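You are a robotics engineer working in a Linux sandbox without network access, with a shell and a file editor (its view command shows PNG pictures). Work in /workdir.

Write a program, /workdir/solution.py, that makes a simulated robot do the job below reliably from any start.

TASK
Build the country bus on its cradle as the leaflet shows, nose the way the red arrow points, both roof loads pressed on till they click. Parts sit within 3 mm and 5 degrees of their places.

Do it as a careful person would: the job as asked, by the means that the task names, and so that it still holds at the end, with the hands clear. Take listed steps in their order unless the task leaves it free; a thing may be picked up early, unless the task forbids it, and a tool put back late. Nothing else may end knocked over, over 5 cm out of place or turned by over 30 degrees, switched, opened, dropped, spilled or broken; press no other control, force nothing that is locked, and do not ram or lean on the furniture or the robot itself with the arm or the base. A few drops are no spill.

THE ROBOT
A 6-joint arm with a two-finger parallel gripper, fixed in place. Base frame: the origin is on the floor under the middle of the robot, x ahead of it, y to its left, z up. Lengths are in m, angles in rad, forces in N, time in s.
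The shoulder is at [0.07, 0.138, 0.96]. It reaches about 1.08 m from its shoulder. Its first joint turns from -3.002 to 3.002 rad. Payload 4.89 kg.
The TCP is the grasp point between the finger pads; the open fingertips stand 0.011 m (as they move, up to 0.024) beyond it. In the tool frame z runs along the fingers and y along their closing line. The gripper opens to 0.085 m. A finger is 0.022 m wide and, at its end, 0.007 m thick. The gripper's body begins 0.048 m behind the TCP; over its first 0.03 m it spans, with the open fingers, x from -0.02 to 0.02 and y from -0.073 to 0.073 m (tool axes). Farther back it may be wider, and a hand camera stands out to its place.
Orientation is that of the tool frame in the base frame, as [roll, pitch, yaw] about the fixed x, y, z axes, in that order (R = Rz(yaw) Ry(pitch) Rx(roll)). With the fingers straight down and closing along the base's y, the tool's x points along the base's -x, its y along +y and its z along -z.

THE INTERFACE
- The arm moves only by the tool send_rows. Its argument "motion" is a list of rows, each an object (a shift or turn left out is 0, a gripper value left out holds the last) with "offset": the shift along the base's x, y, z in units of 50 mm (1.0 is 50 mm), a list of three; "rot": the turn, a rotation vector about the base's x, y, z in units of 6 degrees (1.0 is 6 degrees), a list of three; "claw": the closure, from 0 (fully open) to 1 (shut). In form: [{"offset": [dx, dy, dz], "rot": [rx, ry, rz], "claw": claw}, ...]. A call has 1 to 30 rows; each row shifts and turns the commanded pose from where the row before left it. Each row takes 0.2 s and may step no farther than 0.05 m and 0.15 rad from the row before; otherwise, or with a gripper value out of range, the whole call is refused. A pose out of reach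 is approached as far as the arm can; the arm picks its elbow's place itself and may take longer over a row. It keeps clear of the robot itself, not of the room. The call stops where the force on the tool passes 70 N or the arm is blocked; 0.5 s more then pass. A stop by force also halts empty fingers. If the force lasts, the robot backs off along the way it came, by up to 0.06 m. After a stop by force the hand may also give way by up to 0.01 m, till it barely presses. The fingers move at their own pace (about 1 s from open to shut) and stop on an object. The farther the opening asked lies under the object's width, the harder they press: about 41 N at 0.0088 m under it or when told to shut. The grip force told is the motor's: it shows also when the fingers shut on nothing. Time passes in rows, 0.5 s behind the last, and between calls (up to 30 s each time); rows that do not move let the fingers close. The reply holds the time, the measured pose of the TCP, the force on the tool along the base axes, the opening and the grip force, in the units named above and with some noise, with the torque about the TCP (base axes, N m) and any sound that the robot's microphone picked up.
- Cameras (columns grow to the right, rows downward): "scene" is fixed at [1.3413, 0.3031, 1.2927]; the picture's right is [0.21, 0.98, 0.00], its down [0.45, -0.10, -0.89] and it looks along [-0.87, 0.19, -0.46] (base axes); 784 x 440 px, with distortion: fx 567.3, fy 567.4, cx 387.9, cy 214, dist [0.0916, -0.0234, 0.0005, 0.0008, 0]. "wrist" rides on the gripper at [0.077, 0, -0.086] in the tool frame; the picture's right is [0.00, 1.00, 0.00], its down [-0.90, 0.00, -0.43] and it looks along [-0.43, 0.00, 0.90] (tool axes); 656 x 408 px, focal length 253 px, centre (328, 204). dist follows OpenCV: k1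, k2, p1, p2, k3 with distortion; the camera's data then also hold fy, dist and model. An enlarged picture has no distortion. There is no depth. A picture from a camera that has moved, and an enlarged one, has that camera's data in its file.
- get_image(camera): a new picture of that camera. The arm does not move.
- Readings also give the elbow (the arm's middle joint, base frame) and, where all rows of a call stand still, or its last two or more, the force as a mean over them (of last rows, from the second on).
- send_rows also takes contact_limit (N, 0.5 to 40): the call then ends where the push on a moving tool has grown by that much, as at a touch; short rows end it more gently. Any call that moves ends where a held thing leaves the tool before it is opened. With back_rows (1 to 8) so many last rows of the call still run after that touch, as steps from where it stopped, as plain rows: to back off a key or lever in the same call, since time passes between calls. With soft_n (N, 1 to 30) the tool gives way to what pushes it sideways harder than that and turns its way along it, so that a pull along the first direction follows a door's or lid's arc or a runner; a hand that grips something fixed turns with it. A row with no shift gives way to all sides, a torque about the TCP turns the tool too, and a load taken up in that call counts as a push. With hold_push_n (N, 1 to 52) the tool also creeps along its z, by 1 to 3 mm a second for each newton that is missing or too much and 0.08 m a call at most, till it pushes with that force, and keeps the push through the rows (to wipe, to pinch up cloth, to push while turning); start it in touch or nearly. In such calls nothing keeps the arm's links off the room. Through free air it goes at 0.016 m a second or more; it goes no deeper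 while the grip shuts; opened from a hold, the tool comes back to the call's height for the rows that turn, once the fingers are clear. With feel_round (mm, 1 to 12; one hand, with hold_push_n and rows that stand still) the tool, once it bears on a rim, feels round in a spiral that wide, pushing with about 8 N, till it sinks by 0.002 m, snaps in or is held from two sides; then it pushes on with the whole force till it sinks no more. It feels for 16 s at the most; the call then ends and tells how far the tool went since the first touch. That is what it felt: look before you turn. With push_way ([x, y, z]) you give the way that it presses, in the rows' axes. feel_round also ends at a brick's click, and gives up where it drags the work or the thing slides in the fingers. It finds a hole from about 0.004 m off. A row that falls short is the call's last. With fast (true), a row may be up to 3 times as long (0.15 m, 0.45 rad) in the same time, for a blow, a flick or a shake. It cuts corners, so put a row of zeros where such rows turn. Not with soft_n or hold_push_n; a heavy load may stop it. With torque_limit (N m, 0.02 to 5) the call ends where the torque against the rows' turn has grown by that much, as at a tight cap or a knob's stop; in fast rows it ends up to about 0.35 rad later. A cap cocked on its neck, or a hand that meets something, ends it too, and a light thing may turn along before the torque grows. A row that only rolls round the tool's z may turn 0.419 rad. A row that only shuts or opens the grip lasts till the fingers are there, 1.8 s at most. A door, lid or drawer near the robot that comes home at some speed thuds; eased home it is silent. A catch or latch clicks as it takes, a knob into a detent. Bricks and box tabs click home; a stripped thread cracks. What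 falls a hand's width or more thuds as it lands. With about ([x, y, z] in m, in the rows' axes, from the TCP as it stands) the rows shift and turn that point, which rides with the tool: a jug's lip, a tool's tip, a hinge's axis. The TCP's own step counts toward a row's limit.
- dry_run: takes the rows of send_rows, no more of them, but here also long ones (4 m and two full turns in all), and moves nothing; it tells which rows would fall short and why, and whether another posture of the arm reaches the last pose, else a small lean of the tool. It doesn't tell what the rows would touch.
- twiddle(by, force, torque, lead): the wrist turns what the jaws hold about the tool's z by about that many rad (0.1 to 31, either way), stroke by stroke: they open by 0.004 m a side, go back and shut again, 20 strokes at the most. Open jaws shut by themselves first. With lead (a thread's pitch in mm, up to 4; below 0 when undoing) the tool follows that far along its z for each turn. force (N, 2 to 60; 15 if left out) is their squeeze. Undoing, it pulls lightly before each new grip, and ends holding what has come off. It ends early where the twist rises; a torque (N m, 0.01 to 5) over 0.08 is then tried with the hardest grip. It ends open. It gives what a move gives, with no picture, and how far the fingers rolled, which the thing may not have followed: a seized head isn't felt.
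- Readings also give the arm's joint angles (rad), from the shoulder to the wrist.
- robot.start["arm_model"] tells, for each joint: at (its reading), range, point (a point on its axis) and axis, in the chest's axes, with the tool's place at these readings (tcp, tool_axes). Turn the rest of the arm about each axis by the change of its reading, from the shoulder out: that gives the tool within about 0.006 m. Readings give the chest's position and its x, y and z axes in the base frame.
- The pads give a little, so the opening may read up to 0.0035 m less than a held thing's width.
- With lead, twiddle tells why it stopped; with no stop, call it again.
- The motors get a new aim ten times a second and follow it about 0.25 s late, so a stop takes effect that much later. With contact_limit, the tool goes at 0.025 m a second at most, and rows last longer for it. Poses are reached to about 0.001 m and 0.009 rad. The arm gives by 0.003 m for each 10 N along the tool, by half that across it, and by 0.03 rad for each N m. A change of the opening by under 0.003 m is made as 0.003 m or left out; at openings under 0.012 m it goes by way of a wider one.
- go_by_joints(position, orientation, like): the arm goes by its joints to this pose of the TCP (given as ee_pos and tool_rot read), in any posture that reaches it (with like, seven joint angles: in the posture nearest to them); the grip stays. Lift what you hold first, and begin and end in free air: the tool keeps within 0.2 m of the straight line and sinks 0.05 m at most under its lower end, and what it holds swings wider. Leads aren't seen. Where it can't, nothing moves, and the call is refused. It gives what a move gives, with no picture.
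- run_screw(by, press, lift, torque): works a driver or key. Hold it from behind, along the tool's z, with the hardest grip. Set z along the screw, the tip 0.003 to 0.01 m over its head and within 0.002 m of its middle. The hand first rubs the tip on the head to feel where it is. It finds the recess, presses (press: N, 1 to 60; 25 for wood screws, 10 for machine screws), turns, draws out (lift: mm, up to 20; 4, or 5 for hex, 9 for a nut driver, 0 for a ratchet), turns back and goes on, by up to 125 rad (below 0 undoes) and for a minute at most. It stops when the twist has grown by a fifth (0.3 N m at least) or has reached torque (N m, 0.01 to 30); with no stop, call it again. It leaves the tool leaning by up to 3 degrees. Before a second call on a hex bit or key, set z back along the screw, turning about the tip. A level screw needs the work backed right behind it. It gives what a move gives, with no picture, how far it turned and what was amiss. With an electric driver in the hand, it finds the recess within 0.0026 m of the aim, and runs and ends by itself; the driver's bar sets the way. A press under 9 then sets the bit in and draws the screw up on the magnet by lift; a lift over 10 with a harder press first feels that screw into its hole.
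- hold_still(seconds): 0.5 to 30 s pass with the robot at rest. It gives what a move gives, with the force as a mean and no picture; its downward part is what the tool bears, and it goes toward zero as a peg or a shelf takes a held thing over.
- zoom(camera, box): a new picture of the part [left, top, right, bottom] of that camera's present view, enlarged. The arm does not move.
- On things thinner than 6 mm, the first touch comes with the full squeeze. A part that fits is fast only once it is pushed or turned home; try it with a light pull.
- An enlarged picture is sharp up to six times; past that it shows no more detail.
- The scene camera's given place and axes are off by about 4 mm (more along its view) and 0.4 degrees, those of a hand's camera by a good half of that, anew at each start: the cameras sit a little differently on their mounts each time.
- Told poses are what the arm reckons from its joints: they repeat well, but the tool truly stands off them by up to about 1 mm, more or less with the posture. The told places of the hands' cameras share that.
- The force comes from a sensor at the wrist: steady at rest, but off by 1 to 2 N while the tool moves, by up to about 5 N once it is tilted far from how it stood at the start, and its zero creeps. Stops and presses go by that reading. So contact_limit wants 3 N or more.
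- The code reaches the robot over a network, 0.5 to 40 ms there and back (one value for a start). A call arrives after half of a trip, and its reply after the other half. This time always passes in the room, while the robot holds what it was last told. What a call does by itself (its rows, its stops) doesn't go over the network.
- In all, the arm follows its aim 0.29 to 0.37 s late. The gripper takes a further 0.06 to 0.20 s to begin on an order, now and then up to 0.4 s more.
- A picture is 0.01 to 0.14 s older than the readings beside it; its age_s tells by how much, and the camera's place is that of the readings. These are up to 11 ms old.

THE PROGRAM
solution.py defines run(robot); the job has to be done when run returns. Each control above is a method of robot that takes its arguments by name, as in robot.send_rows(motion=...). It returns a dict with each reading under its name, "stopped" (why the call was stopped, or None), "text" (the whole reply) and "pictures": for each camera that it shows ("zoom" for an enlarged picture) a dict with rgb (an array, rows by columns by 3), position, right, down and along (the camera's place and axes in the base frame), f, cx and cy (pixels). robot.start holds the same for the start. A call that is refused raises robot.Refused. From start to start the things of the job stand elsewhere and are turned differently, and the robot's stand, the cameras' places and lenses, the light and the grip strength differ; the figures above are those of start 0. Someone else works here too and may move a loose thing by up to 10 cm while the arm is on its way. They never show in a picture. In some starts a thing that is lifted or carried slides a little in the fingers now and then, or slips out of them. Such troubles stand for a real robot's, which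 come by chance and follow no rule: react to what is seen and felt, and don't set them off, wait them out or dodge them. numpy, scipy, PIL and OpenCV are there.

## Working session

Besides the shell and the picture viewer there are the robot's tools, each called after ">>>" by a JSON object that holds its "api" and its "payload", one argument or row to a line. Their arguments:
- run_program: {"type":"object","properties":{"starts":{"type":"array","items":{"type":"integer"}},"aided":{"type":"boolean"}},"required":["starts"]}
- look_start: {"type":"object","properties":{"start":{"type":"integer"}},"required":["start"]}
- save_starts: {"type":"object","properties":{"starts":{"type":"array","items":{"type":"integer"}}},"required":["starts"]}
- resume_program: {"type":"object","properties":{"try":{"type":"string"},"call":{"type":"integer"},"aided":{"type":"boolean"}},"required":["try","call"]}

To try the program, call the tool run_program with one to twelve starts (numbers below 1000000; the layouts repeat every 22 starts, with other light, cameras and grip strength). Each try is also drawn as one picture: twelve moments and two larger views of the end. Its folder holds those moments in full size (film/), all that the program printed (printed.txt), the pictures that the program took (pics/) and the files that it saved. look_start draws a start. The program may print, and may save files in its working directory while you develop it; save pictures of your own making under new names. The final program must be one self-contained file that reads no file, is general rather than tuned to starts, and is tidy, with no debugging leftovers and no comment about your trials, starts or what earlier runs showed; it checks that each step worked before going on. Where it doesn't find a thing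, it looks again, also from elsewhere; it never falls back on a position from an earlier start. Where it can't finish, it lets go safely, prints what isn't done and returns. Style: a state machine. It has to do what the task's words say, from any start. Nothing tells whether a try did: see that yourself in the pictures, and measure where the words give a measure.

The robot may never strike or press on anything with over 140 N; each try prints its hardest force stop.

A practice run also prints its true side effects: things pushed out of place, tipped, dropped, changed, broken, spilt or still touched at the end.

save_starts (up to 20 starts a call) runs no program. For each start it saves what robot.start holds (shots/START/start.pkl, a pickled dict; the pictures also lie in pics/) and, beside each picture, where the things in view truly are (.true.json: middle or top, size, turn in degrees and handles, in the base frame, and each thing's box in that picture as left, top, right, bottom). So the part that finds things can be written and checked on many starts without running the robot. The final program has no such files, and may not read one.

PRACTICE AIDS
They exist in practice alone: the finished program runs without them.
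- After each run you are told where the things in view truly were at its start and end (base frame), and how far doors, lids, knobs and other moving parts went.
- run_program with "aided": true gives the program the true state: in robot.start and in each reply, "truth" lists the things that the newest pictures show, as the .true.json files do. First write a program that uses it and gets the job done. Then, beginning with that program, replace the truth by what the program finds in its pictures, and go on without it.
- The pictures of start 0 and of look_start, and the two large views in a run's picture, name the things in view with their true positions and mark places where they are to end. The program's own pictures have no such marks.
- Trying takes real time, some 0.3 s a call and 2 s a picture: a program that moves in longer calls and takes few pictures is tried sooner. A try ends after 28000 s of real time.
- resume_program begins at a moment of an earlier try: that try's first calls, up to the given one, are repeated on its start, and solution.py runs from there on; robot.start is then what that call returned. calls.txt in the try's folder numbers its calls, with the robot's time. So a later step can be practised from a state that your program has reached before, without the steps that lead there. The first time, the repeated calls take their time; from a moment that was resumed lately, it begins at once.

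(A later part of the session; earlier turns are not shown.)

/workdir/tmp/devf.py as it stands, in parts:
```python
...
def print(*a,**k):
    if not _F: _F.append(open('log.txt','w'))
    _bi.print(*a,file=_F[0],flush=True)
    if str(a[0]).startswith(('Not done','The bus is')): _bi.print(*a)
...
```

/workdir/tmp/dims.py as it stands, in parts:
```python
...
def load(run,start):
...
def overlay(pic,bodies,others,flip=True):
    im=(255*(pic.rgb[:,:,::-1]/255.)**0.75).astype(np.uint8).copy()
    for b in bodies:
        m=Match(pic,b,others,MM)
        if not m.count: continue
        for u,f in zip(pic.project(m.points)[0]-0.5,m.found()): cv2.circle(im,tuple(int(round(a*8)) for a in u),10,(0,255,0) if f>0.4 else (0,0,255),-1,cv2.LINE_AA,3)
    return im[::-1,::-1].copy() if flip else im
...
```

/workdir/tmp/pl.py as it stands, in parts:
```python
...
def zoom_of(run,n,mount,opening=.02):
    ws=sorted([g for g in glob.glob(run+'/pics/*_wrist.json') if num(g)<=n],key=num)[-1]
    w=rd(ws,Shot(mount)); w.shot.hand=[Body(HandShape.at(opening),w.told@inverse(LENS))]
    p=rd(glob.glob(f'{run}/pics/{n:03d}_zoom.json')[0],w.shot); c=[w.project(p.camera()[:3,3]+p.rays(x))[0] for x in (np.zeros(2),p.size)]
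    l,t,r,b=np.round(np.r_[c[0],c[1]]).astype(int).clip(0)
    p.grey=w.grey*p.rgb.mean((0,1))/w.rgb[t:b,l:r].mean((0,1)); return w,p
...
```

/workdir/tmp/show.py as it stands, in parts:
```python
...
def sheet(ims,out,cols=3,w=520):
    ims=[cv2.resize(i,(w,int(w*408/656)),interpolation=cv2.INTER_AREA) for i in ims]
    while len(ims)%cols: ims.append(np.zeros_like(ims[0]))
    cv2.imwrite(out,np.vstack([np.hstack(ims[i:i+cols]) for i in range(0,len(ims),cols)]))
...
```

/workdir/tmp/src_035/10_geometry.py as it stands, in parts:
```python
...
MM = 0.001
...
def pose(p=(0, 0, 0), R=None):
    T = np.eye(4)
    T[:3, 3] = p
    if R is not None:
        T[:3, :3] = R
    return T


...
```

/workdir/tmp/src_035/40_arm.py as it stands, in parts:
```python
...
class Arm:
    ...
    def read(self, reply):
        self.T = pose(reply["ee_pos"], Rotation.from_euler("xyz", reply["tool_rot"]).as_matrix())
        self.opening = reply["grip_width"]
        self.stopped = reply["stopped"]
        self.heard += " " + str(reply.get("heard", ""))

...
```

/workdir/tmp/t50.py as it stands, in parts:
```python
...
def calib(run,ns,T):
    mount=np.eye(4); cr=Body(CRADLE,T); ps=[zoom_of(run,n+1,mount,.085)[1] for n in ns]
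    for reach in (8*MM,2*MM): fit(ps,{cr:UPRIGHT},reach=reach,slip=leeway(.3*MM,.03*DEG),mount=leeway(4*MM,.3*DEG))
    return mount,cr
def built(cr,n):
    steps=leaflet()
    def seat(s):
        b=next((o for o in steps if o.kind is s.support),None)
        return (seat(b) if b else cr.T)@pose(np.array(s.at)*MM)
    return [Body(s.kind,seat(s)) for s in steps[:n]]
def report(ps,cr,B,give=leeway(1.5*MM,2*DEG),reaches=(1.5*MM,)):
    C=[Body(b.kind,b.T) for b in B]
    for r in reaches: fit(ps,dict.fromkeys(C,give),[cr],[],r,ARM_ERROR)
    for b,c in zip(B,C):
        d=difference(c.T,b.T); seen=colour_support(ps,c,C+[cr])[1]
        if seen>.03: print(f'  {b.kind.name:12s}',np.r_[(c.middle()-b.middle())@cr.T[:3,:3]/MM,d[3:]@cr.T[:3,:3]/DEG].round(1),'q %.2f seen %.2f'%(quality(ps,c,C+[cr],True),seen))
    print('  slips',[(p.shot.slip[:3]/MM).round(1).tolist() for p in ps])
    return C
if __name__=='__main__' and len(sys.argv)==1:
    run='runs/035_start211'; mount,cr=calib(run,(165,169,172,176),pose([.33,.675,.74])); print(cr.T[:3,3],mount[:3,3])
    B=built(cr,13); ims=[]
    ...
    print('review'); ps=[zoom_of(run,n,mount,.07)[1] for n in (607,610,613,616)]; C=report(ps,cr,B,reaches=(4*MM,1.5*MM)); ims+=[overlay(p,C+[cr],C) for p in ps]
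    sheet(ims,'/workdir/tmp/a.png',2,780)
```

```bash
cd /workdir && cat src/20_models.py; cat tmp/pl.py; cat tmp/res.py; cat tmp/dev.py
```

```text
# ---------------------------------------------------------------- the kit

def pair(make):
    """The pieces that make(side) gives for both sides."""
    return [piece for side in (-1, 1) for piece in make(side)]


def patch(x, y, z, normal, colour):
    """A rectangular print; its span along the normal is a single place."""
    corners = [[x, b, c] for b, c in ((y[0], z[0]), (y[1], z[0]), (y[1], z[1]), (y[0], z[1]))] if normal[0] else \
              [[a, y, c] for a, c in ((x[0], z[0]), (x[1], z[0]), (x[1], z[1]), (x[0], z[1]))]
    return [Print(corners, normal, colour)]


def turns(axis, count, about=(0, 0, 0)):
    """The poses that split a full turn about the axis into equal steps."""
    about = np.array(about, float) * MM
    return [pose(about - R @ about, R) for R in (turn(axis * 2 * np.pi * k / count) for k in range(count))]


@dataclass
class Site:
    """Two faces that the fingers can take: their middle (mm), normal, distance (mm) and a cost."""
    at: tuple
    axis: np.ndarray
    width: float
    cost: float = 0.0
    curved: bool = False


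class Kind:
    """A sort of thing: its shape, the colours that give it away, its symmetries and its grip sites.

    Where it looks much the same both ways round, telling gives the lines of sight that settle it.
    """

    def __init__(self, name, pieces, keys, twins=(np.eye(4),), sites=(), step=2.0, count=1, telling=()):
        self.name, self.keys, self.sites, self.count, self.telling = name, keys.split(), sites, count, telling
        self.model, self.twins = Model(pieces, step), np.array(twins)
        self.rests = self._rests() if sites else [np.eye(4)]

    def _rests(self):
        """The poses in which it can lie on a table at height zero."""
        hull, weight = Solid(self.model.corners, ""), self.model.skin.mean(0)
        rests = []
        for plane in sorted(hull.planes, key=lambda plane: -np.abs(plane[:3]).max()):
            down = plane[:3]
            foot = weight - (weight @ down + plane[3]) * down
            around = foot + 1.5 * MM * np.array([T[:3, :2] @ [1, 0] for T in turns(Z, 8)]) @ align(Z, down).T
            known = any((self.twins[:, :3, :3] @ down @ -rest[2, :3]).max() > np.cos(14 * DEG) for rest in rests)
            if hull.depth(around).max() < 0.01 * MM and not known and norm(foot - weight) < 45 * MM:
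                rests.append(pose(-Z * plane[3], align(down, -Z)))
        return rests

    def wobble(self, T):
        """A cost for leaving the thing at this pose on a table: high if it rolls or tips easily."""
        corners, weight = apply(T, self.model.corners), apply(T, self.model.skin.mean(0))
        foot = corners[corners[:, 2] < corners[:, 2].min() + 0.3 * MM]
        sides = ConvexHull(foot[:, :2], qhull_options="QJ").equations
        tipping = -(sides[:, :2] @ weight[:2] + sides[:, 2]).max() / (weight[2] - foot[0, 2])
        return 4 * max(0.0, 1 - tipping / 0.3)

    def twin_near(self, T, other):
        """Of the poses that look the same as T, the one that is turned least from the other."""
        twins = T @ self.twins
        best = twins[np.argmax((twins[:, :3, :3] * other[:3, :3]).sum((1, 2)))]
        if len(twins) < ROUND:
            return best
        axis = best[:3, :3] @ unit(rotvec(self.twins[1]))
        return pose(best[:3, 3], turn(axis * (difference(other, best)[3:] @ axis)) @ best[:3, :3])


def round_twins(axis, flip=None):
    flips = [np.eye(4)] if flip is None else turns(flip, 2)
    return [F @ T for F in flips for T in turns(axis, ROUND)]


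ROUND = 24

CRADLE = Kind(
    "cradle",
    box(270, 110, (0, 10), "wood", bevel=0.8) + box(210, 28, (9, 26), "wood", bevel=0.6)
    + box(60, 14, (24, 32), "wood", top=1.3)
    + [Print([(35, -46.2, 10), (80.6, -46.2, 10), (80.6, -39.8, 10), (35, -39.8, 10)], Z, "red"),
       Print([(80.6, -52, 10), (105.1, -43, 10), (80.6, -34, 10)], Z, "red")]
    + [Lathe([(9, 3.2), (10.5, 3.2)], "silver", at=(x, y, 0)) for x in (-126, 126) for y in (-46, 46)],
    "wood", step=4)

RACK = Kind(
    "rack",
    pocketed((-17, 142.6), 64, (0, 15.6), "wood",
             [((x - 7.1, x + 7.1), width, (6, 40)) for x, width in ((0, 50), (70.2, 50), (124, 36))]),
    "wood", step=4)

CHASSIS = Kind(
    "chassis",
    box(230, 35, (0, 6.8), "black") + box((-115, -71.7), 35, (6.8, 30.8), "black", top=1.3)
    + box((-64.4, 81.5), 35, (6.8, 30.8), "black", top=1.3)
    + pocketed((88.9, 115), 35, (6.8, 30.8), "black", [((97, 120), 17.5, (11.5, 21))])
    + box((-56, -6), 16, (28, 36), "wood", top=1.3) + box((64.5, 79.5), 23, (28, 36), "wood", top=1.3),
    "black", step=3,
    sites=[Site((x, 0, 21), Y, 35, abs(x) / 40) for x in (-40, -20, 0, 20, 40)]
    + [Site((0, 0, 7), Y, 35, 1.5)] + [Site((x, y, 15.4), Z, 30.8, x / 40) for x in (10, 40) for y in (-9, 9)])

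WHEEL_SET = Kind(
    "wheel set",
    [Lathe([(-19, 3), (19, 3)], "silver", Y)]
    + pair(lambda s: [Lathe([(19, 17.9), (21, 19.9), (27, 19.9), (29, 17.9)], "black", s * Y),
                      Lathe([(18.85, 10.1), (29.15, 10.1)], "yellow", s * Y)]),
    "black", round_twins(Y, X), count=2,
    sites=[Site((0, 0, 0), Y, 58), Site((0, 24, 0), X, 39.8, 1.5, True)])

BUMPER = Kind(
    "bumper",
    box((0, 8.2), 56, (0, 14), "silver", bevel=1.0) + box((-17, 2), 14.2, (0, 7.8), "wood", bevel=0.6),
    "wood silver", step=1.5,
    sites=[Site((4.1, 0, 7), Y, 56), Site((4.1, 0, 7), Z, 14, 0.5), Site((4.1, 19.5, 7), X, 8.2, 1.0),
           Site((4.1, -19.5, 7), X, 8.2, 1.0), Site((-10, 0, 3.9), Y, 14.2, 1.0), Site((-10, 0, 3.9), Z, 7.8, 1.0)])

BONNET = Kind(
    "bonnet",
    box(54, 40, (0, 27.8), "red") + pair(lambda s: box((-24, 22), (20.5 * s, 29 * s), (0, 7.4), "yellow", bevel=1.9))
    + patch(27, (-9.4, 9.4), (2.2, 23), X, "black"),
    "red", telling=(X, -X),
    sites=[Site((0, 0, 19), Y, 40), Site((0, 0, 16), X, 54, 0.3), Site((0, 0, 14), Z, 27.8, 0.5)])

BODY = Kind(
    "body",
    box(178, 58, (0, 9.4), "blue")
    + pair(lambda s: [piece for a, b in ((11.5, 30.5), (53.5, 72.6), (85.4, 89))
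                      for piece in box((a * s, b * s), 52, (9.4, 19.2), "blue", top=1.3)])
    + pair(lambda s: box(175, (23.6 * s, 27 * s), (9.4, 19.2), "blue", top=1.3)
           + box(178, (25.1 * s, 29 * s), (9.4, 30), "blue", bevel=0.5)
           + [mark for z in (2, 25.2) for mark in patch((-86, 86), 29 * s, (z, z + 2), s * Y, "any")]
           + [Print([(34.4 * k + x, 29 * s, 14.5 + z) for x, z in ((-17, 0), (0, -8.9), (17, 0), (0, 8.9))], s * Y, "any")
              for k in range(-2, 3)]),
    "blue", turns(Z, 2), step=3,
    sites=[Site((x, 0, 19), Y, 58, x / 30) for x in (0, 15, 30, 45, 75)] + [Site((x, 0, 8), Y, 58, 1.5 + x / 30) for x in (0, 75)]
    + [Site((x, y, 17), X, width, cost) for x, width, cost in ((0, 61, 1.2), (71.25, 35.5, 2.0)) for y in (-5, 5)]
    + [Site((0, 27, 15), Z, 30, 2.0)])

BENCH = Kind(
    "bench",
    box(22, 46, (0, 18.4), "orange", bevel=0.6) + box((-11, -5.4), 46, (17, 42), "orange", bevel=0.6),
    "orange", count=3,
    sites=[Site((-8.2, 0, 31), X, 5.6, 0.2), Site((-8.2, 0, 32), Y, 46), Site((-2, 0, 12), Y, 46),
           Site((0, 0, 10), X, 22, 0.3), Site((-8.2, 0, 21), Z, 42, 1.0)])

PANEL_SITES = [Site((0, 0, 54), Y, 46), Site((0, 0, 56), X, 12, 0.1), Site((0, 0, 42), Y, 46, 0.3),
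               Site((0, 0, 30), Y, 46, 0.6), Site((0, 0, 34), Z, 68, 1.0)]

WINDSCREEN = Kind(
    "windscreen",
    box(12, 46, (0, 68), "yellow", top=1.3, foot=0.8)
    + pair(lambda s: pair(lambda t: patch(6 * s, (1.3 * t, 19.4 * t), (34.2, 57.2), s * X, "any"))),
    "yellow", turns(Z, 2), sites=PANEL_SITES)

TAIL_BOARD = Kind(
    "tail board",
    box(12, 46, (0, 68), "green", top=1.3, foot=0.8) + patch(-6, (-21, 21), (48.3, 60.3), -X, "any")
    + [Lathe([(5, 3.5), (22, 3.5), (23, 2.5)], "wood", -X, (0, 0, 28.1))],
    "green", sites=PANEL_SITES)

SPARE_WHEEL = Kind(
    "spare wheel",
    [Lathe([(-6, 15.9), (6, 15.9)], "black", X), Lathe([(-6.2, 9.1), (6.2, 9.1)], "yellow", X),
     Lathe([(-6.3, 4.1), (6.3, 4.1)], "any", X)],
    "black", round_twins(X, Z), step=1.5,
    sites=[Site((0, 0, 0), Y, 31.8, 0, True), Site((0, 0, 0), X, 12.4, 0.5)])

ROOF = Kind(
    "roof",
    box(188, 58, (0, 11.5), "cream") + box((82.3, 88), 47, (10.5, 25.5), "red", bevel=0.8)
    + pair(lambda s: box((-90, 70), (24 * s, 28 * s), (10.5, 17.4), "red", bevel=0.6))
    + [Lathe([(10.5, r), (20.4, r), (21.4, r - 0.9)], "wood", at=(x, 0, 0)) for x, r in ((-40, 4.9), (30, 2.9))],
    "cream", step=3,
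    sites=[Site((x, 0, 7), Y, 58, abs(x) / 30) for x in (-75, -45, -30, -15, 0, 15, 30, 45, 75)]
    + [Site((0, y, 8.7), Z, 17.4, 2.0) for y in (-26, 26)])

SACK = Kind(
    "sack",
    [Lathe([(0, 15.7), (3, 17.9), (10, 18.3), (18, 18), (24, 14.1), (27.5, 11.2), (29, 6.3), (33.5, 9)], "tan", rounded=True),
     Lathe([(8.5, 18.35), (12.5, 18.35)], "any")],
    "tan", round_twins(Z), step=1.5, sites=[Site((0, 0, 12), Y, 36, 0, True), Site((0, 0, 16.8), Z, 33.5, 1.0)])

CHURN = Kind(
    "churn",
    [Lathe([(0, 13), (20, 13), (28.6, 6.9), (32, 6.9)], "silver", rounded=True), Lathe([(32, 10), (35, 10)], "silver")],
    "silver", round_twins(Z), step=1.5, sites=[Site((0, 0, 12), Y, 26, 0, True), Site((0, 0, 17.5), Z, 35, 1.0)])

KIT = [CHASSIS, BODY, ROOF, BENCH, BONNET, WINDSCREEN, TAIL_BOARD, WHEEL_SET, SPARE_WHEEL, SACK, BUMPER, CHURN]
exec(open('/workdir/tmp/lib.py').read())
KN={k.name:k for k in KIT+[CRADLE,RACK]}
class _R:
    Refused=KeyError
def job_of(f):
    d=pickle.load(open(f,'rb')); r=pickle.load(open(os.path.dirname(f)+'/relief.pkl','rb'))
    rb=_R(); rb.start=r['start']; j=Job(rb); w=j.world=World(j.arm.chain); j.eyes=Eyes(j.arm,w)
    w.bodies=[Body(KN[n],T) for n,T,q in d['bodies']]; w.built=[w.bodies[i] for i in d['built']]; w.cradle=w.bodies[0]
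    w.relief=r['relief'].astype(float); w.ground=d['ground'].astype(float); w.headroom=0
    j.arm.T,j.arm.opening=d['T'],d['opening']; j.failures=d['failures']
    for s,i in zip(j.steps,d['steps']): s.body=None if i is None else w.bodies[i]
    j.step=j.steps[d['step'].index(True)]; j.body=w.bodies[d['body']]
    return j
def topview(j,extra=(),name='tmp/a.png',S=900):
    w=j.world; im=np.full((int(1.25*S),int(1.5*S),3),255,np.uint8)
    px=lambda p:(int((p[0]+0.35)*S),int((1.1-p[1])*S))
    for p in w.clutter(): cv2.circle(im,px(p),2,(200,200,200) if p[2]<w.table+.08 else (90,90,90),-1)
    for b in w.bodies:
        for p in b.cloud()[::3]: cv2.circle(im,px(p),1,(0,0,255) if b is j.body else (0,150,0) if b in w.built else (200,100,0),-1)
    cv2.circle(im,px(w.chain.base),8,(0,0,0),2)
    for p in extra: cv2.circle(im,px(p),6,(255,0,255),2)
    cv2.imwrite(name,im[:int(1.15*S)])
def rd(f,shot): return Picture(dict(json.load(open(f)),rgb=cv2.imread(f[:-4]+'png')[:,:,::-1]),shot)
def num(f): return int(os.path.basename(f).split('_')[0])
def zoom_of(run,n,mount,opening=.02):
    ws=sorted([g for g in glob.glob(run+'/pics/*_wrist.json') if num(g)<=n],key=num)[-1]
    w=rd(ws,Shot(mount)); w.shot.hand=[Body(HandShape.at(opening),w.told@inverse(LENS))]
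    p=rd(glob.glob(f'{run}/pics/{n:03d}_zoom.json')[0],w.shot); c=[w.project(p.camera()[:3,3]+p.rays(x))[0] for x in (np.zeros(2),p.size)]
    l,t,r,b=np.round(np.r_[c[0],c[1]]).astype(int).clip(0)
    p.grey=w.grey*p.rgb.mean((0,1))/w.rgb[t:b,l:r].mean((0,1)); return w,p
def overlay(pic,bodies,others=(),flip=True):
    im=(255*(pic.rgb[:,:,::-1]/255.)**0.75).astype(np.uint8).copy()
    for b in bodies:
        m=Match(pic,b,others,MM)
        if not m.count: continue
        for u,f in zip(pic.project(m.points)[0]-0.5,m.found()): cv2.circle(im,tuple(int(round(a*8)) for a in u),9,(0,255,0) if f>0.4 else (0,0,255),-1,cv2.LINE_AA,3)
    return im[::-1,::-1].copy() if flip else im
from show import sheet
def run(robot):
    f='/workdir/runs/029_start157/snap/'; d=_pk.load(open(f+'0345_plan.pkl','rb')); r=_pk.load(open(f+'relief.pkl','rb'))
    KN={k.name:k for k in KIT+[CRADLE,RACK]}
    spy=_Spy(robot); spy.start=r['start']; j=Job(spy); j.arm.read(robot.start); j.arm.mount=d['mount']
    w=j.world=World(j.arm.chain); j.eyes=Eyes(j.arm,w)
    w.bodies=[Body(KN[n],T) for n,T,q in d['bodies']]; w.built=[w.bodies[i] for i in d['built']]; w.cradle=w.bodies[0]
    for b,(n,T,q) in zip(w.bodies,d['bodies']): b.quality=q
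    w.relief=r['relief'].astype(float); w.ground=d['ground'].astype(float); w.headroom=0
    for s,i in zip(j.steps,d['steps']): s.body=None if i is None else w.bodies[i]
    w.seats=[Body(s.kind,j.seat(s)) for s in j.steps]
    j.step=j.steps[11]; j.body=w.bodies[d['body']]; j.body.T=j.seat(j.step); _S['job']=j
    j.locate=j.verify
    j.run()
# ---- dev only: tracing
import time as _t, os as _os, pickle as _pk, builtins as _bi
_np=np.set_printoptions(precision=2,suppress=True,linewidth=200)
_S={'t':0,'n':0,'job':None,'pics':[],'drop':False}; _INJECT=0.0; _rng=np.random.default_rng()
_F=[]
def print(*a,**k):
    if not _F: _F.append(open('log.txt','w'))
    _bi.print(*a,file=_F[0],flush=True)
    if str(a[0]).startswith(('Not done','The bus is')): _bi.print(*a)
def _overlay(pic,bodies,others,name):
    im=(255*(pic.rgb[:,:,::-1]/255.)**0.75).astype(np.uint8).copy()
    for b in bodies:
        m=Match(pic,b,others,MM)
        if not m.count: continue
        for u,f in zip(pic.project(m.points)[0]-0.5,m.found()): cv2.circle(im,tuple(int(round(a*8)) for a in u),8,(0,255,0) if f>0.4 else (0,0,255),-1,cv2.LINE_AA,3)
    _os.makedirs('ov',exist_ok=True); cv2.imwrite(f'ov/{_S["n"]:04d}_{name}.jpg'.replace(' ','_'),im[::-1,::-1])
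def _log(*a): print(f'[{_S["t"]:6.1f} #{_S["n"]}]',*a)
def _state_of(j):
    w=j.world; B=w.bodies
    return dict(n=_S['n'],T=j.arm.T,opening=j.arm.opening,mount=j.arm.mount.copy(),bodies=[(b.kind.name,b.T.copy(),b.quality) for b in B],built=[B.index(b) for b in w.built],
        body=B.index(j.body) if j.body in B else None,step=j.steps.index(j.step) if False else [s is j.step for s in j.steps],steps=[B.index(s.body) if s.body in B else None for s in j.steps],ground=w.ground.astype(np.float32),failures=list(j.failures))
def _dump(name,**d):
    _os.makedirs('snap',exist_ok=True); _pk.dump(d,open(f'snap/{name}.pkl'.replace(' ','_'),'wb'))
class _Spy:
    def __init__(s,r): s.r=r; s.start=r.start; s.Refused=r.Refused; s.claw=0.
    def __getattr__(s,k):
        def f(**kw):
            drop=k=='send_rows' and _S['drop'] and len(kw['motion'])>7
            if drop:
                i=int(_rng.integers(3,len(kw['motion'])-2)); m=[dict(r) for r in kw['motion'][:i+2]]; m[i]['claw']=max(0.,s.claw-0.3); kw=dict(kw,motion=m); _S['drop']=False
            elif k=='send_rows':
                for r in kw['motion']: s.claw=r.get('claw',s.claw)
            rep=getattr(s.r,k)(**kw); _S['n']+=1
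            if drop: rep=dict(s.r.send_rows(motion=[{'claw':s.claw},{}]),stopped='injected: the held thing left the tool'); _S['n']+=1
            _S['t']=rep.get('time_s',_S['t'])
            if k in('get_image','zoom'):
                p=rep['pictures']['zoom' if k=='zoom' else kw['camera']]; _S['pics'].append((k,kw,dict(p,rgb=cv2.imencode('.jpg',np.asarray(p['rgb']),[1,97])[1]))); del _S['pics'][:-12]
            if k=='send_rows':
                snd=[l for l in rep['text'].split('\n') if any(w in l.lower() for w in ('sound','click','thud','heard','short'))]
                if rep['stopped'] or snd: _log('   stop:',str(rep['stopped']).replace('the force on the tool changed by as much as was asked','touch').replace('stopped in ','').split(';')[0][:90],kw.get('contact_limit'),'F',np.array(rep['ft_force']),'w',rep['grip_width'],snd or '')
            return rep
        return f
def _wrap(cls,name,after,before=None):
    old=getattr(cls,name)
    def new(self,*a,**k):
        c=_t.process_time()
        if before: before(self,*a,**k)
        try: r=old(self,*a,**k)
        except Trouble as e:
            _log(name,'TROUBLE',e); raise
        after(self,r,_t.process_time()-c,*a,**k); return r
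    new.__name__=name; setattr(cls,name,new)
def _d(A,B,F=None):
    d=difference(A,B); R=(B if F is None else F)[:3,:3]; return np.r_[d[:3]@R/MM,d[3:]@R/DEG]
def _state(name):
    def after(j,r,c,*a,**k):
        x=''
        if name=='plan':
            _dump(f'{_S["n"]:04d}_plan',**_state_of(j))
            if j.leg:
                a_,g,c_=j.leg; Ta,oa=a_.tool(g); Tc,oc=c_.tool(g)
                x=f'w{a_.grips.widths[g]*1e3:.0f} c{a_.grips.costs[g]:.1f}+{a_.best[g]:.1f}+{c_.best[g]:.1f} lean {np.arccos(-Ta[2,2].clip(-1,1))/DEG:.0f}>{np.arccos(-Tc[2,2].clip(-1,1))/DEG:.0f} open {oa*1e3:.0f} seat={j.seated(j.step,c_.T)}'+(' tip' if c_.sequel is not c_ else '')
        if name=='pick' and j.hold is not None:
            x=f'opening {j.arm.opening*1e3:.1f} of {j.hold.width*1e3:.1f}'; _S['ih']=j.hold.in_hand
            _S['drop']=j.step.tries==1 and _rng.random()<_INJECT
        if name=='carry': _S['drop']=False
        if name in('snug','nudge'): x=str(_S.get('felt'))
        if name=='insert': x=f'{_d(j.body.T,j.hold.target,j.world.cradle.T)}'
        if name=='verify': x=f'{_d(j.body.kind.twin_near(j.body.T,j.seat(j.step)),j.seat(j.step))} q {j.body.quality:.2f}'; _overlay(_S['pic'],[j.body],j.world.bodies,'ver_'+j.body.kind.name)
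        if name=='survey':
            x=' '.join(f'{b.kind.name}:{b.quality:.2f}' for b in j.world.bodies)+f' lacks {[k.name for k in KIT if j.world.lacks(k)]}'; _dump('relief',relief=j.world.relief.astype(np.float32),start={k:v for k,v in j.arm.robot.start.items() if k!='pictures'})
        if name not in('align','carry','release','find') or (r.__name__ not in('insert','align','verify','plan')): _log(name,j.step.kind.name if j.step else '','->',r.__name__ if r else None,f'cpu {c:.1f}',x)
        _S['job']=j
    return after
for _n in 'locate survey find plan pick carry align insert release press verify recover review finish divert make_room lower drag snug nudge'.split():
    if hasattr(Job,_n): _wrap(Job,_n,_state(_n))
_wrap(Eyes,'calibrate',lambda e,r,c,d:_log('  mount',_d(e.arm.mount,np.eye(4)),'cradle',e.world.cradle.T[:3,3]*1e3,round(rotvec(e.world.cradle.T)[2]/DEG,2)))
_ez=Arm.enlarge
def _enl(self,*a):
    _S['pic']=_ez(self,*a); return _S['pic']
Arm.enlarge=_enl
def _pre(e,b,*a,**k):
    _S['pics']=[]; _S['pre']=dict(_state_of(_S['job']),kind=b.kind.name,bT=b.T.copy())
def _insp(e,r,c,b,*a,**k):
    _log('  inspect',b.kind.name,r,f'q {b.quality:.2f}',b.middle()*1e3,'up',b.T[2,:3],f'cpu {c:.1f}')
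    _overlay(_S['pic'],[b],e.world.bodies,'insp_'+b.kind.name)
_wrap(Eyes,'inspect',_insp)
def _meas(e,r,c,b,*a,**k):
    _log('  held',f'q {b.quality:.2f}',_d(inverse(e.arm.T)@b.T,_S['ih'],np.eye(4)),'slip',_S['pic'].shot.slip[:3]*1e3,f'cpu {c:.1f}')
    _overlay(_S['pic'],[b]+e.world.built,e.world.bodies,'held_'+b.kind.name)
    _dump(f'{_S["n"]:04d}_held',pics=_S['pics'],ih=_S['ih'],**_S['pre'])
_wrap(Eyes,'measure_held',_meas,_pre)
def _rev(e,r,c):
    for b,s in r: _log('  review',b.kind.name,_d(b.kind.twin_near(s.T,b.T),b.T),f'q {s.quality:.2f}')
    _overlay(_S['pic'],[s for b,s in r],[],'review')
_wrap(Eyes,'look_over_bus',_rev)
_wrap(Job,'last_touch',lambda j,r,c:j.step.hangs and _log('  proud',round(j.proud()*1e3,2),_d(j.body.kind.twin_near(j.body.T,j.seat(j.step)),j.seat(j.step)),r.__name__))
_wrap(World,'forget',lambda w,r,c,b:_log('  forget',b.kind.name,b.middle()*1e3))
_wrap(Eyes,'track_down',lambda e,r,c,k,everywhere:c>0.05 and _log('  track_down',k.name,everywhere,'lacks',e.world.lacks(k),f'cpu {c:.1f}'))
_of=Arm.feel
def _feel(self,T,limit,pace=5*MM):
    r=_of(self,T,limit,pace); _S['felt']=(r,(T-self.T)[:3,3]*1e3); return r
Arm.feel=_feel
def run(robot):
    Job(_Spy(robot)).run()
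```

```bash
cd /workdir && cat > tmp/t51.py <<'EOF'
import sys; sys.argv.append('x')
exec(open('/workdir/tmp/t50.py').read())
run='runs/035_start211'; mount,cr=calib(run,(165,169,172,176),pose([.33,.675,.74])); print(cr.T[:3,3],mount[:3,3])
B=built(cr,13); ims=[]
for n,k,op in ((459,10,.06),(475,10,.045),(478,10,.045),(484,11,.06),(573,11,.03),(576,11,.03),(582,12,.05)):
    print('pic',n); w,p=zoom_of(run,n,mount,op); C=report([w,p],cr,B[:k],reaches=(3*MM,1.5*MM)); ims.append(overlay(p,C,C))
sheet(ims,'/workdir/tmp/a.png',3,520)
EOF
OMP_NUM_THREADS=1 python3 tmp/t51.py 2>&1 | grep -E "pic|tail|spare|body|slips"; sed -n 1,400p runs/035_start211/calls.txt | head -5; grep -n "" runs/035_start211/calls.txt | sed -n '560,600p'
```

```text
pic 459
  body         [ 0.1  0.3  0.1 -0.1 -0.2 -0.2] q 0.56 seen 0.21
  tail board   [ 0.5  0.9 -0.6 -0.2  0.1  0. ] q 0.85 seen 0.20
  slips [[0.2, 0.1, -0.3], [0.2, 0.1, -0.3]]
pic 475
  body         [ 4.5  0.8  4.4 -0.6 -5.7  0.7] q 0.15 seen 0.20
  tail board   [-0.4  0.5 -0.  -0.3 -0.3  0. ] q 0.11 seen 0.03
  slips [[-0.1, 0.1, -0.4], [-0.1, 0.1, -0.4]]
pic 478
  body         [ 2.3 -0.4 -0.5 -3.3 -0.9 -0.2] q 0.13 seen 0.18
  slips [[-0.0, 0.2, -0.3], [-0.0, 0.2, -0.3]]
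pic 484
  body         [-0.4  0.   0.4 -0.1 -0.8 -0. ] q 0.34 seen 0.09
  tail board   [-0.4  0.4 -0.  -0.2 -0.2  0. ] q 0.17 seen 0.03
  slips [[-0.0, 0.1, -0.2], [-0.0, 0.1, -0.2]]
pic 573
  body         [ 0.3  0.1  0.7 -0.1 -0.2 -0.1] q 0.74 seen 0.04
  tail board   [ 0.4  0.4 -0.  -0.   0.8  0. ] q 0.28 seen 0.35
  slips [[0.1, 0.0, -0.2], [0.1, 0.0, -0.2]]
pic 576
  body         [ 0.1  0.1  0.8  0.1 -0.1 -0. ] q 0.50 seen 0.05
  tail board   [ 0.2  0.3  0.2  0.  -0.5 -0.2] q 0.15 seen 0.33
  slips [[-0.0, -0.0, -0.1], [-0.0, -0.0, -0.1]]
pic 582
  body         [ 1.2  0.2 -0.9  0.   0.9 -0. ] q 0.71 seen 0.06
  tail board   [-2.8  0.4 -0.5 -0.  -5.3 -0.2] q 0.57 seen 0.24
  spare wheel  [-1.4  0.3 -1.9  0.  -5.6 -0.3] q 0.77 seen 0.51
  slips [[0.3, -0.1, -0.2], [0.3, -0.1, -0.2]]
1 0.0 s get_image
2 9.4 s send_rows
3 15.1 s send_rows
4 15.1 s get_image
5 15.2 s zoom
560:560 749.9 s zoom
561:561 753.0 s send_rows
562:562 753.1 s get_image
563:563 753.1 s zoom
564:564 756.2 s send_rows
565:565 756.3 s get_image
566:566 756.3 s zoom
567:567 759.5 s send_rows
568:568 759.5 s get_image
569:569 759.5 s zoom
570:570 763.0 s send_rows
571:571 763.0 s get_image
572:572 763.1 s zoom
573:573 769.4 s send_rows
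574:574 769.4 s get_image
575:575 769.5 s zoom
576:576 784.7 s send_rows
577:577 784.8 s get_image
578:578 784.8 s zoom
579:579 788.7 s send_rows
580:580 788.7 s get_image
581:581 788.7 s zoom
582:582 793.6 s send_rows
583:583 793.7 s get_image
584:584 793.7 s zoom
585:585 801.6 s send_rows
586:586 801.6 s get_image
587:587 801.7 s zoom
588:588 807.5 s send_rows
589:589 807.6 s get_image
590:590 810.1 s send_rows
591:591 810.2 s get_image
592:592 810.3 s zoom
593:593 818.0 s zoom
594:594 833.6 s send_rows
595:595 833.7 s get_image
596:596 833.7 s zoom
597:597 841.6 s send_rows
598:598 841.6 s get_image
599:599 841.6 s zoom
600:600 856.1 s send_rows
```

```bash
cd /workdir && cat src/40_arm.py; cat src/25_hand.py
```

```text
# ---------------------------------------------------------------- the arm

DOWN = np.diag([-1.0, 1.0, -1.0])
JOINT_CAP = 25 * MM
ROW_SHIFT, ROW_TURN, MOST_ROWS = 50 * MM, 6 * DEG, 30


class Trouble(Exception):
    """A step did not go as it should; the job may try it again."""


class NoWay(Trouble):
    """There is no clear way to a pose, or the arm does not reach it; nothing has been touched."""


class Chain:
    """The arm's kinematics in its elbow-up posture, from the model in the first readings."""

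    def __init__(self, start):
        model, chest = start["arm_model"], pose(start["chest position"], np.array(start["chest axes"]).T)
        real = [k for k, axis in enumerate(model["axis"]) if any(axis)]
        points = apply(chest, np.array(model["point"])[real])
        axes = np.array(model["axis"])[real] @ chest[:3, :3].T
        tool = pose(apply(chest, np.array(model["tcp"])), chest[:3, :3] @ np.array(model["tool_axes"]).T)
        wrist = points[4] + axes[4] * ((points[5] - points[4]) @ axes[4])
        self.base, self.ranges = points[0], np.array(model["range"])[real]
        self.side, self.elbow_side = (wrist - self.base) @ axes[1], (points[2] - self.base) @ axes[1]
        self.upper, self.fore = (norm(np.cross(points[k + 1] - points[k], axes[1])) for k in (1, 2))
        self.wrist, self.flange = norm(wrist - points[4]), (tool[:3, 3] - wrist) @ tool[:3, 2]

    def solve(self, T):
        """For tool poses: the joint angles, their least distance from trouble, and the links' ends."""
        x, z = T[..., :3, 0], T[..., :3, 2]
        wrist = T[..., :3, 3] - self.flange * z
        away = np.maximum(np.linalg.norm((wrist - self.base)[..., :2], axis=-1), self.side)
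        swing = np.arctan2(wrist[..., 1] - self.base[1], wrist[..., 0] - self.base[0]) - np.arcsin(self.side / away)
        out = np.stack([np.cos(swing), np.sin(swing), 0 * swing], -1)
        side = np.cross(Z, out)
        link = unit(np.cross(z, side))
        knuckle = wrist - self.wrist * link
        ahead, above = ((knuckle - self.base) * out).sum(-1), (knuckle - self.base)[..., 2]
        cosine = (ahead ** 2 + above ** 2 - self.upper ** 2 - self.fore ** 2) / (2 * self.upper * self.fore)
        bend = np.arccos(np.clip(cosine, -1, 1))
        lean = np.arctan2(ahead, above) - np.arctan2(self.fore * np.sin(bend), self.upper + self.fore * np.cos(bend))
        joints = np.stack([swing, lean, bend, lean + bend + np.arctan2(link[..., 2], (link * out).sum(-1)),
                           np.arccos(np.clip((z * side).sum(-1), -1, 1)),
                           np.arctan2((np.cross(x, link) * z).sum(-1), -(link * x).sum(-1))], -1)
        slack = np.minimum(joints - self.ranges[:, 0], self.ranges[:, 1] - joints).min(-1)
        slack = np.minimum.reduce([slack, bend - 0.15, np.sin(joints[..., 4]) - 0.35, 4 * (away - 2 * self.side)])
        elbow = self.base + self.upper * (np.sin(lean)[..., None] * out + np.cos(lean)[..., None] * Z)
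        fore_end = knuckle + (self.elbow_side - self.side) * side
        links = np.stack([elbow + self.elbow_side * side, fore_end, fore_end - JOINT_CAP * side, knuckle,
                          knuckle - JOINT_CAP * link, wrist, wrist - JOINT_CAP * z, wrist + 0.07 * z], -2)
        return joints, slack, links

    def reaches(self, T):
        return self.solve(T)[1] > 0.04

    def arc(self, A, B):
        """Poses from A to B round the robot's base, turning the way that the last joint allows."""
        def polar(T):
            at, tilt = T[:3, 3] - self.base, align(-Z, T[:3, 2])
            R = tilt.T @ T[:3, :3] @ DOWN
            return np.r_[np.hypot(*at[:2]), np.arctan2(at[1], at[0]), at[2], np.arctan2(R[1, 0], R[0, 0]), rotvec(tilt)]

        def cartesian(v):
            at = self.base + [v[0] * np.cos(v[1]), v[0] * np.sin(v[1]), v[2]]
            return pose(at, turn(v[4:]) @ turn(Z * v[3]) @ DOWN)

        start, change = polar(A), polar(B) - polar(A)
        turned = np.diff(self.solve(np.array([A, B]))[0], axis=0)[0]
        change[3] += 2 * np.pi * np.round((turned[0] - turned[5] - change[3]) / (2 * np.pi))
        count = int(max(norm(change[:3]) / 0.03, norm(change[3:]) / 0.12)) + 1
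        return [cartesian(start + change * (k + 1) / count) for k in range(count)]


def rows_through(start, path, pace, most_turn=0.13):
    """Rows that lead from the start through the path's poses, each at most pace long."""
    rows = []
    for here, there in zip([start] + list(path), path):
        delta = difference(there, here)
        count = int(max(norm(delta[:3]) / pace, norm(delta[3:]) / most_turn) - 1e-6) + 1
        row = {"offset": (delta[:3] / count / ROW_SHIFT).tolist()}
        if norm(delta[3:]) > 1e-5:
            row["rot"] = (delta[3:] / count / ROW_TURN).tolist()
        rows += [row] * count
    return rows


class Arm:
    """The robot's controls, with the readings of the latest reply."""

    def __init__(self, robot):
        self.robot, self.chain = robot, Chain(robot.start)
        self.mount, self.cast, self.heard = np.eye(4), None, ""
        self.read(robot.start)

    def read(self, reply):
        self.T = pose(reply["ee_pos"], Rotation.from_euler("xyz", reply["tool_rot"]).as_matrix())
        self.opening = reply["grip_width"]
        self.stopped = reply["stopped"]
        self.heard += " " + str(reply.get("heard", ""))

    def send(self, rows, **options):
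        """Runs the rows; tells whether they all ran."""
        aim = self.T[:3, 3]
        for first in range(0, len(rows), MOST_ROWS):
            batch = rows[first:first + MOST_ROWS]
            aim = aim + ROW_SHIFT * np.sum([row.get("offset", [0, 0, 0]) for row in batch], 0)
            self.read(self.robot.send_rows(motion=batch, **options))
            if self.stopped or norm(self.T[:3, 3] - aim) > 15 * MM:
                return False
        return True

    def follow(self, path, pace=0.045, opening=None, **options):
        """Moves through the poses and comes to rest; tells whether nothing stopped it."""
        rows = rows_through(self.T, path, pace) + [{}, {}]
        if opening is not None:
            rows[0] = dict(rows[0], claw=self.claw(opening))
        return self.send(rows, **options)

    def go(self, path, **options):
        """Like follow, for a path that has to be free and in reach."""
        self.follow(path, **options)
        if self.stopped:
            raise Trouble(f"the arm stopped: {self.stopped}")
        if norm(difference(path[-1], self.T) * [1, 1, 1, 0.1, 0.1, 0.1]) > 5 * MM:
            raise NoWay("the arm fell short")

    def feel(self, T, limit, pace=5 * MM):
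        """Moves slowly to the pose; tells whether it got there without touching anything."""
        return self.follow([T], pace, contact_limit=limit)

    def clicked(self):
        """Whether a click has been heard since this was last asked."""
        heard, self.heard = self.heard, ""
        return "snap" in heard or "click" in heard

    @staticmethod
    def claw(opening):
        return float(np.clip(1 - opening / FULL_OPENING, 0, 1))

    def set_opening(self, opening):
        self.send([{"claw": self.claw(opening)}, {}])

    def scene_picture(self):
        return Picture(self.robot.get_image(camera="scene")["pictures"]["scene"], Shot())

    def picture(self):
        shot = Shot(self.mount, [Body(HandShape.at(self.opening), self.T)], self.cast)
        return Picture(self.robot.get_image(camera="wrist")["pictures"]["wrist"], shot)

    def enlarge(self, wide, points, margin):
        """The part of the hand's present picture that has the points in it, with a margin (m)."""
        pixels, depth = wide.project(points)
        pixels = pixels.clip(0, wide.size)
        span = np.ptp(pixels, axis=0) + 2 * margin * wide.f / np.median(depth)
        size = wide.size * np.clip((span / wide.size).max(), 1 / 6, 1)
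        corner = np.clip((pixels.min(0) + pixels.max(0) - size) / 2, 0, wide.size - size)
        box = np.r_[corner, corner + size]
        picture = Picture(self.robot.zoom(camera="wrist", box=box.tolist())["pictures"]["zoom"], wide.shot)
        left, top, right, bottom = np.round(box).astype(int)
        picture.grey = wide.grey * picture.rgb.mean((0, 1)) / np.maximum(wide.rgb[top:bottom, left:right].mean((0, 1)), 1)
        return picture


# ---------------------------------------------------------------- the hand's shape

FULL_OPENING = 85 * MM
LENS = pose((0.077, 0, -0.086), np.array([Y, unit(np.array([-0.903, 0, -0.43])), unit(np.array([-0.43, 0, 0.903]))]).T)


def tip_reach(opening):
    """How far the fingertips stand beyond the TCP; they swing on 57 mm links."""
    return 24.2 * MM - 57 * MM + np.sqrt((57 * MM) ** 2 - (opening / 2 - 6 * MM) ** 2)


class HandShape:
    """The gripper's convex pieces in the tool frame at one opening."""
    known = {}

    def __init__(self, opening):
        w, e = opening / 2 / MM, tip_reach(opening) / MM
        sections = [(11, [(w, e), (w + 7, e), (w + 7, e - 38), (w, e - 38)]),
                    (8, [(w + 7, e - 5), (w + 13, e - 6), (w + 15, e - 38), (w + 7, e - 38)]),
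                    (14, [(w + 1, e - 38), (w + 16, e - 33), (w + 36, e - 43), (w + 39, e - 60), (w + 1, e - 60)]),
                    (20, [(w + 1, e - 40), (w + 20, e - 40), (w + 39, e - 56), (75, -75), (75, -105), (6, -105), (6, -80)])]
        sides = [[Solid(np.array([(x, side * y, z) for x in (-half, half) for y, z in section]) * MM, "black")
                  for side in (-1, 1)] for half, section in sections]
        self.solids = [s for pair in sides for s in pair] + box(40, 50, (-105, -48), "black")
        housing = (Lathe([(-185, 41), (-78, 41)], "black").solids()
                   + box((-54, -25), 40, (-135, -72), "black")
                   + box((25, 112), 42, (-130, -72), "black"))
        self.half = [s for s in self.solids + housing if s.high[1] > 0]
        self.corners = np.vstack([s.corners for s in self.solids + housing])
        self.centre, self.radius = np.array([0, 0, -0.05]), 0.11

    @classmethod
    def at(cls, opening):
        key = int(round(np.clip(opening, 0, FULL_OPENING) / MM))
        if key not in cls.known:
            cls.known[key] = cls(key * MM)
        return cls.known[key]
```

View /workdir/tmp/a.png

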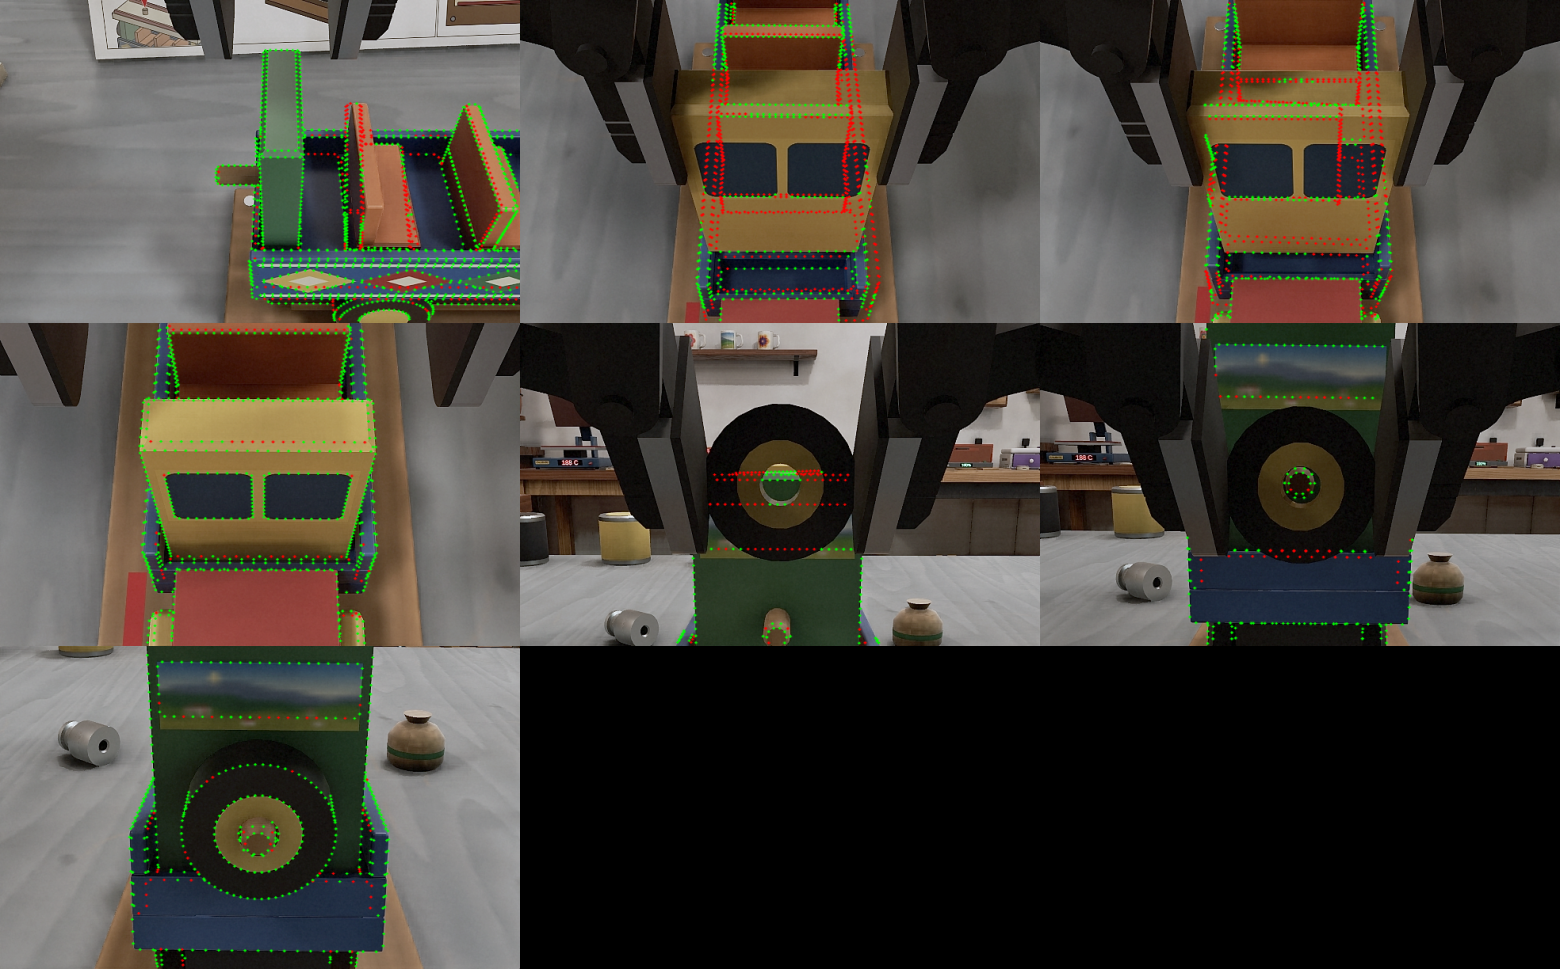

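```bash
cd /workdir && ls runs/035_start211/pics | grep png | sed -n '355,400p' | tr '\n' ' '; grep -n "" runs/035_start211/calls.txt | sed -n '535,580p' | tr '\n' ';'; cat runs/035_start211/printed.txt
```

```text
562_wrist.png 563_zoom.png 565_wrist.png 566_zoom.png 572_wrist.png 573_zoom.png 575_wrist.png 576_zoom.png 581_wrist.png 582_zoom.png 584_wrist.png 585_zoom.png 587_wrist.png 588_zoom.png 593_wrist.png 594_zoom.png 596_wrist.png 597_zoom.png 602_wrist.png 603_zoom.png 606_wrist.png 607_zoom.png 609_wrist.png 610_zoom.png 612_wrist.png 613_zoom.png 615_wrist.png 616_zoom.png 618_wrist.png 619_zoom.png 621_wrist.png 622_zoom.png 624_wrist.png 625_zoom.png 627_wrist.png 628_zoom.png 631_wrist.png 632_zoom.png 634_wrist.png 635_zoom.png 637_wrist.png 639_wrist.png 640_zoom.png 641_zoom.png 643_wrist.png 644_zoom.png 535:535 711.8 s get_image;536:536 711.8 s zoom;537:537 715.8 s send_rows;538:538 715.9 s get_image;539:539 715.9 s zoom;540:540 722.0 s send_rows;541:541 722.0 s get_image;542:542 722.0 s zoom;543:543 725.2 s send_rows;544:544 726.6 s send_rows;545:545 728.3 s send_rows;546:546 733.9 s send_rows;547:547 733.9 s get_image;548:548 733.9 s zoom;549:549 736.6 s send_rows;550:550 736.6 s get_image;551:551 736.7 s zoom;552:552 738.9 s send_rows;553:553 740.6 s send_rows;554:554 742.0 s send_rows;555:555 743.7 s send_rows;556:556 743.7 s get_image;557:557 743.8 s zoom;558:558 749.8 s send_rows;559:559 749.9 s get_image;560:560 749.9 s zoom;561:561 753.0 s send_rows;562:562 753.1 s get_image;563:563 753.1 s zoom;564:564 756.2 s send_rows;565:565 756.3 s get_image;566:566 756.3 s zoom;567:567 759.5 s send_rows;568:568 759.5 s get_image;569:569 759.5 s zoom;570:570 763.0 s send_rows;571:571 763.0 s get_image;572:572 763.1 s zoom;573:573 769.4 s send_rows;574:574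 769.4 s get_image;575:575 769.5 s zoom;576:576 784.7 s send_rows;577:577 784.8 s get_image;578:578 784.8 s zoom;579:579 788.7 s send_rows;580:580 788.7 s get_image;The chassis is in place.
The wheel set is in place.
The wheel set is in place.
The bumper is in place.
The bonnet is in place.
The body is in place.
carry: the arm stopped: stopped in row 5: the held thing left the tool; the commanded pose is now the measured one
The bench is in place.
The bench is in place.
The bench is in place.
The tail board is in place.
The windscreen is in place.
carry: the arm stopped: stopped in row 6: the held thing left the tool; the commanded pose is now the measured one
carry: the arm stopped: stopped in row 4: the held thing left the tool; the commanded pose is now the measured one
pick: the spare wheel is not where it was
The spare wheel is in place.
insert: the tail board does not go in
insert: the tail board does not go in
insert: the tail board does not go in
align: the body does not show in the fingers
align: the body does not show in the fingers
align: the body does not show in the fingers
align: the body does not show in the fingers
align: the body does not show in the fingers
The body is nowhere to be seen.
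Not done: body, bench, bench, bench, tail board, windscreen, spare wheel, roof, sack, churn
```

```bash
cd /workdir && cat runs/035_start203/printed.txt; python3 - <<'EOF'
import glob,json,os,numpy as np
for f in sorted(glob.glob('/workdir/runs/035_start203/pics/*_wrist.json'),key=lambda f:int(os.path.basename(f).split('_')[0])):
    n=int(os.path.basename(f).split('_')[0]); d=json.load(open(f))
    if n>420 or 140<n<200: print(n,np.round(d['position'],3),np.round(d['along'],2))
EOF
ls runs/035_start203; ls runs | tr '\n' ' '
```

```text
The chassis is in place.
The wheel set is in place.
The wheel set is in place.
The bumper is in place.
carry: the arm stopped: stopped in row 5: the held thing left the tool; the commanded pose is now the measured one
The bonnet is in place.
The body is in place.
The bench is in place.
The bench is in place.
The bench is in place.
The tail board is in place.
The windscreen is in place.
The spare wheel is in place.
The roof is in place.
The sack is in place.
The churn is in place.
The bus is built.
142 [0.338 0.376 0.93 ] [-0.71  0.   -0.7 ]
146 [0.315 0.379 0.9  ] [-0.43 -0.02 -0.9 ]
153 [0.388 0.574 0.936] [-0.43 -0.   -0.9 ]
156 [0.388 0.574 0.916] [-0.43  0.   -0.91]
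162 [0.388 0.573 0.913] [-0.43  0.   -0.9 ]
165 [0.291 0.35  0.937] [ 0.17 -0.   -0.99]
170 [0.317 0.397 0.9  ] [ 0.33 -0.27 -0.9 ]
178 [0.541 0.574 0.937] [-0.43  0.   -0.9 ]
181 [0.542 0.573 0.915] [-0.43  0.01 -0.9 ]
187 [0.542 0.573 0.914] [-0.43  0.01 -0.9 ]
190 [0.099 0.502 0.916] [-0.71 -0.   -0.71]
195 [-0.04   0.58   0.869] [ 0.21 -0.39 -0.9 ]
424 [0.424 0.574 1.003] [-0.42  0.   -0.91]
427 [0.426 0.574 0.986] [-0.43  0.   -0.9 ]
433 [0.426 0.573 1.005] [-0.44  0.01 -0.9 ]
436 [0.762 0.521 0.92 ] [-0.    0.71 -0.7 ]
440 [0.768 0.668 0.903] [-0.03 -0.26 -0.96]
448 [0.308 0.518 1.042] [ 0.01  0.27 -0.96]
451 [0.309 0.518 1.022] [-0.    0.27 -0.96]
456 [0.31  0.519 1.045] [-0.    0.26 -0.97]
463 [0.318 0.499 1.054] [-0.04  0.43 -0.9 ]
466 [0.502 0.409 0.921] [ 0.   -0.16 -0.99]
470 [0.519 0.351 0.92 ] [-0.25 -0.33 -0.91]
477 [0.38  0.701 0.956] [-0.   -0.91 -0.42]
480 [0.382 0.702 0.94 ] [-0.01 -0.91 -0.42]
485 [0.382 0.702 0.978] [-0.01 -0.91 -0.42]
493 [0.379 0.649 1.055] [ 0.01 -0.43 -0.9 ]
502 [0.504 0.453 1.016] [-0.59  0.58 -0.56]
505 [0.38  0.402 1.017] [ 0.    0.82 -0.57]
508 [0.26  0.452 1.018] [ 0.58  0.59 -0.56]
511 [0.175 0.576 0.985] [ 0.91 -0.   -0.41]
calls.txt
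film
film.png
pics
printed.txt
solution.py
002_start1 004_start8 005_start3 006_start20 006_start3 007_start13 008_start5 009_start1 010_start45 011_start12 011_start19 012_start14 012_start16 012_start18 012_start2 012_start21 012_start28 012_start4 012_start7 013_start21 014_start1 014_start16 014_start19 014_start3 015_start100 015_start101 015_start102 015_start103 016_start104 016_start105 016_start106 016_start107 017_start108 017_start109 017_start110 017_start111 018_start112 018_start113 018_start114 018_start115 018_start116 018_start117 019_start118 019_start119 019_start120 019_start121 019_start122 019_start123 019_start124 019_start125 020_start126 020_start127 020_start128 020_start129 020_start130 020_start131 020_start132 020_start133 025_start1011 025_start1013 025_start1031 025_start1047 025_start1061 025_start1062 025_start1071 025_start132 026_start134 026_start135 026_start136 026_start137 026_start138 026_start139 026_start140 026_start141 026_start142 026_start143 026_start144 027_start145 027_start146 027_start147 027_start148 027_start149 027_start150 027_start151 027_start152 027_start153 027_start154 027_start155 027_start156 028_start146 029_start146 029_start157 029_start158 029_start159 029_start160 029_start168 030_start161 030_start162 030_start163 030_start164 030_start165 030_start166 030_start167 030_start168 030_start169 030_start170 030_start171 030_start172 031_start173 031_start174 031_start175 031_start176 031_start177 031_start178 031_start179 031_start180 031_start181 031_start182 031_start183 031_start184 032_start157 033_start177 033_start185 033_start186 033_start187 033_start188 033_start189 033_start190 033_start192 034_start187 034_start191 034_start193 034_start194 034_start195 034_start196 034_start197 034_start198 034_start199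 034_start200 034_start201 034_start202 035_start203 035_start204 035_start205 035_start206 035_start207 035_start208 035_start209 035_start210 035_start211 035_start212 035_start213 035_start214 
```

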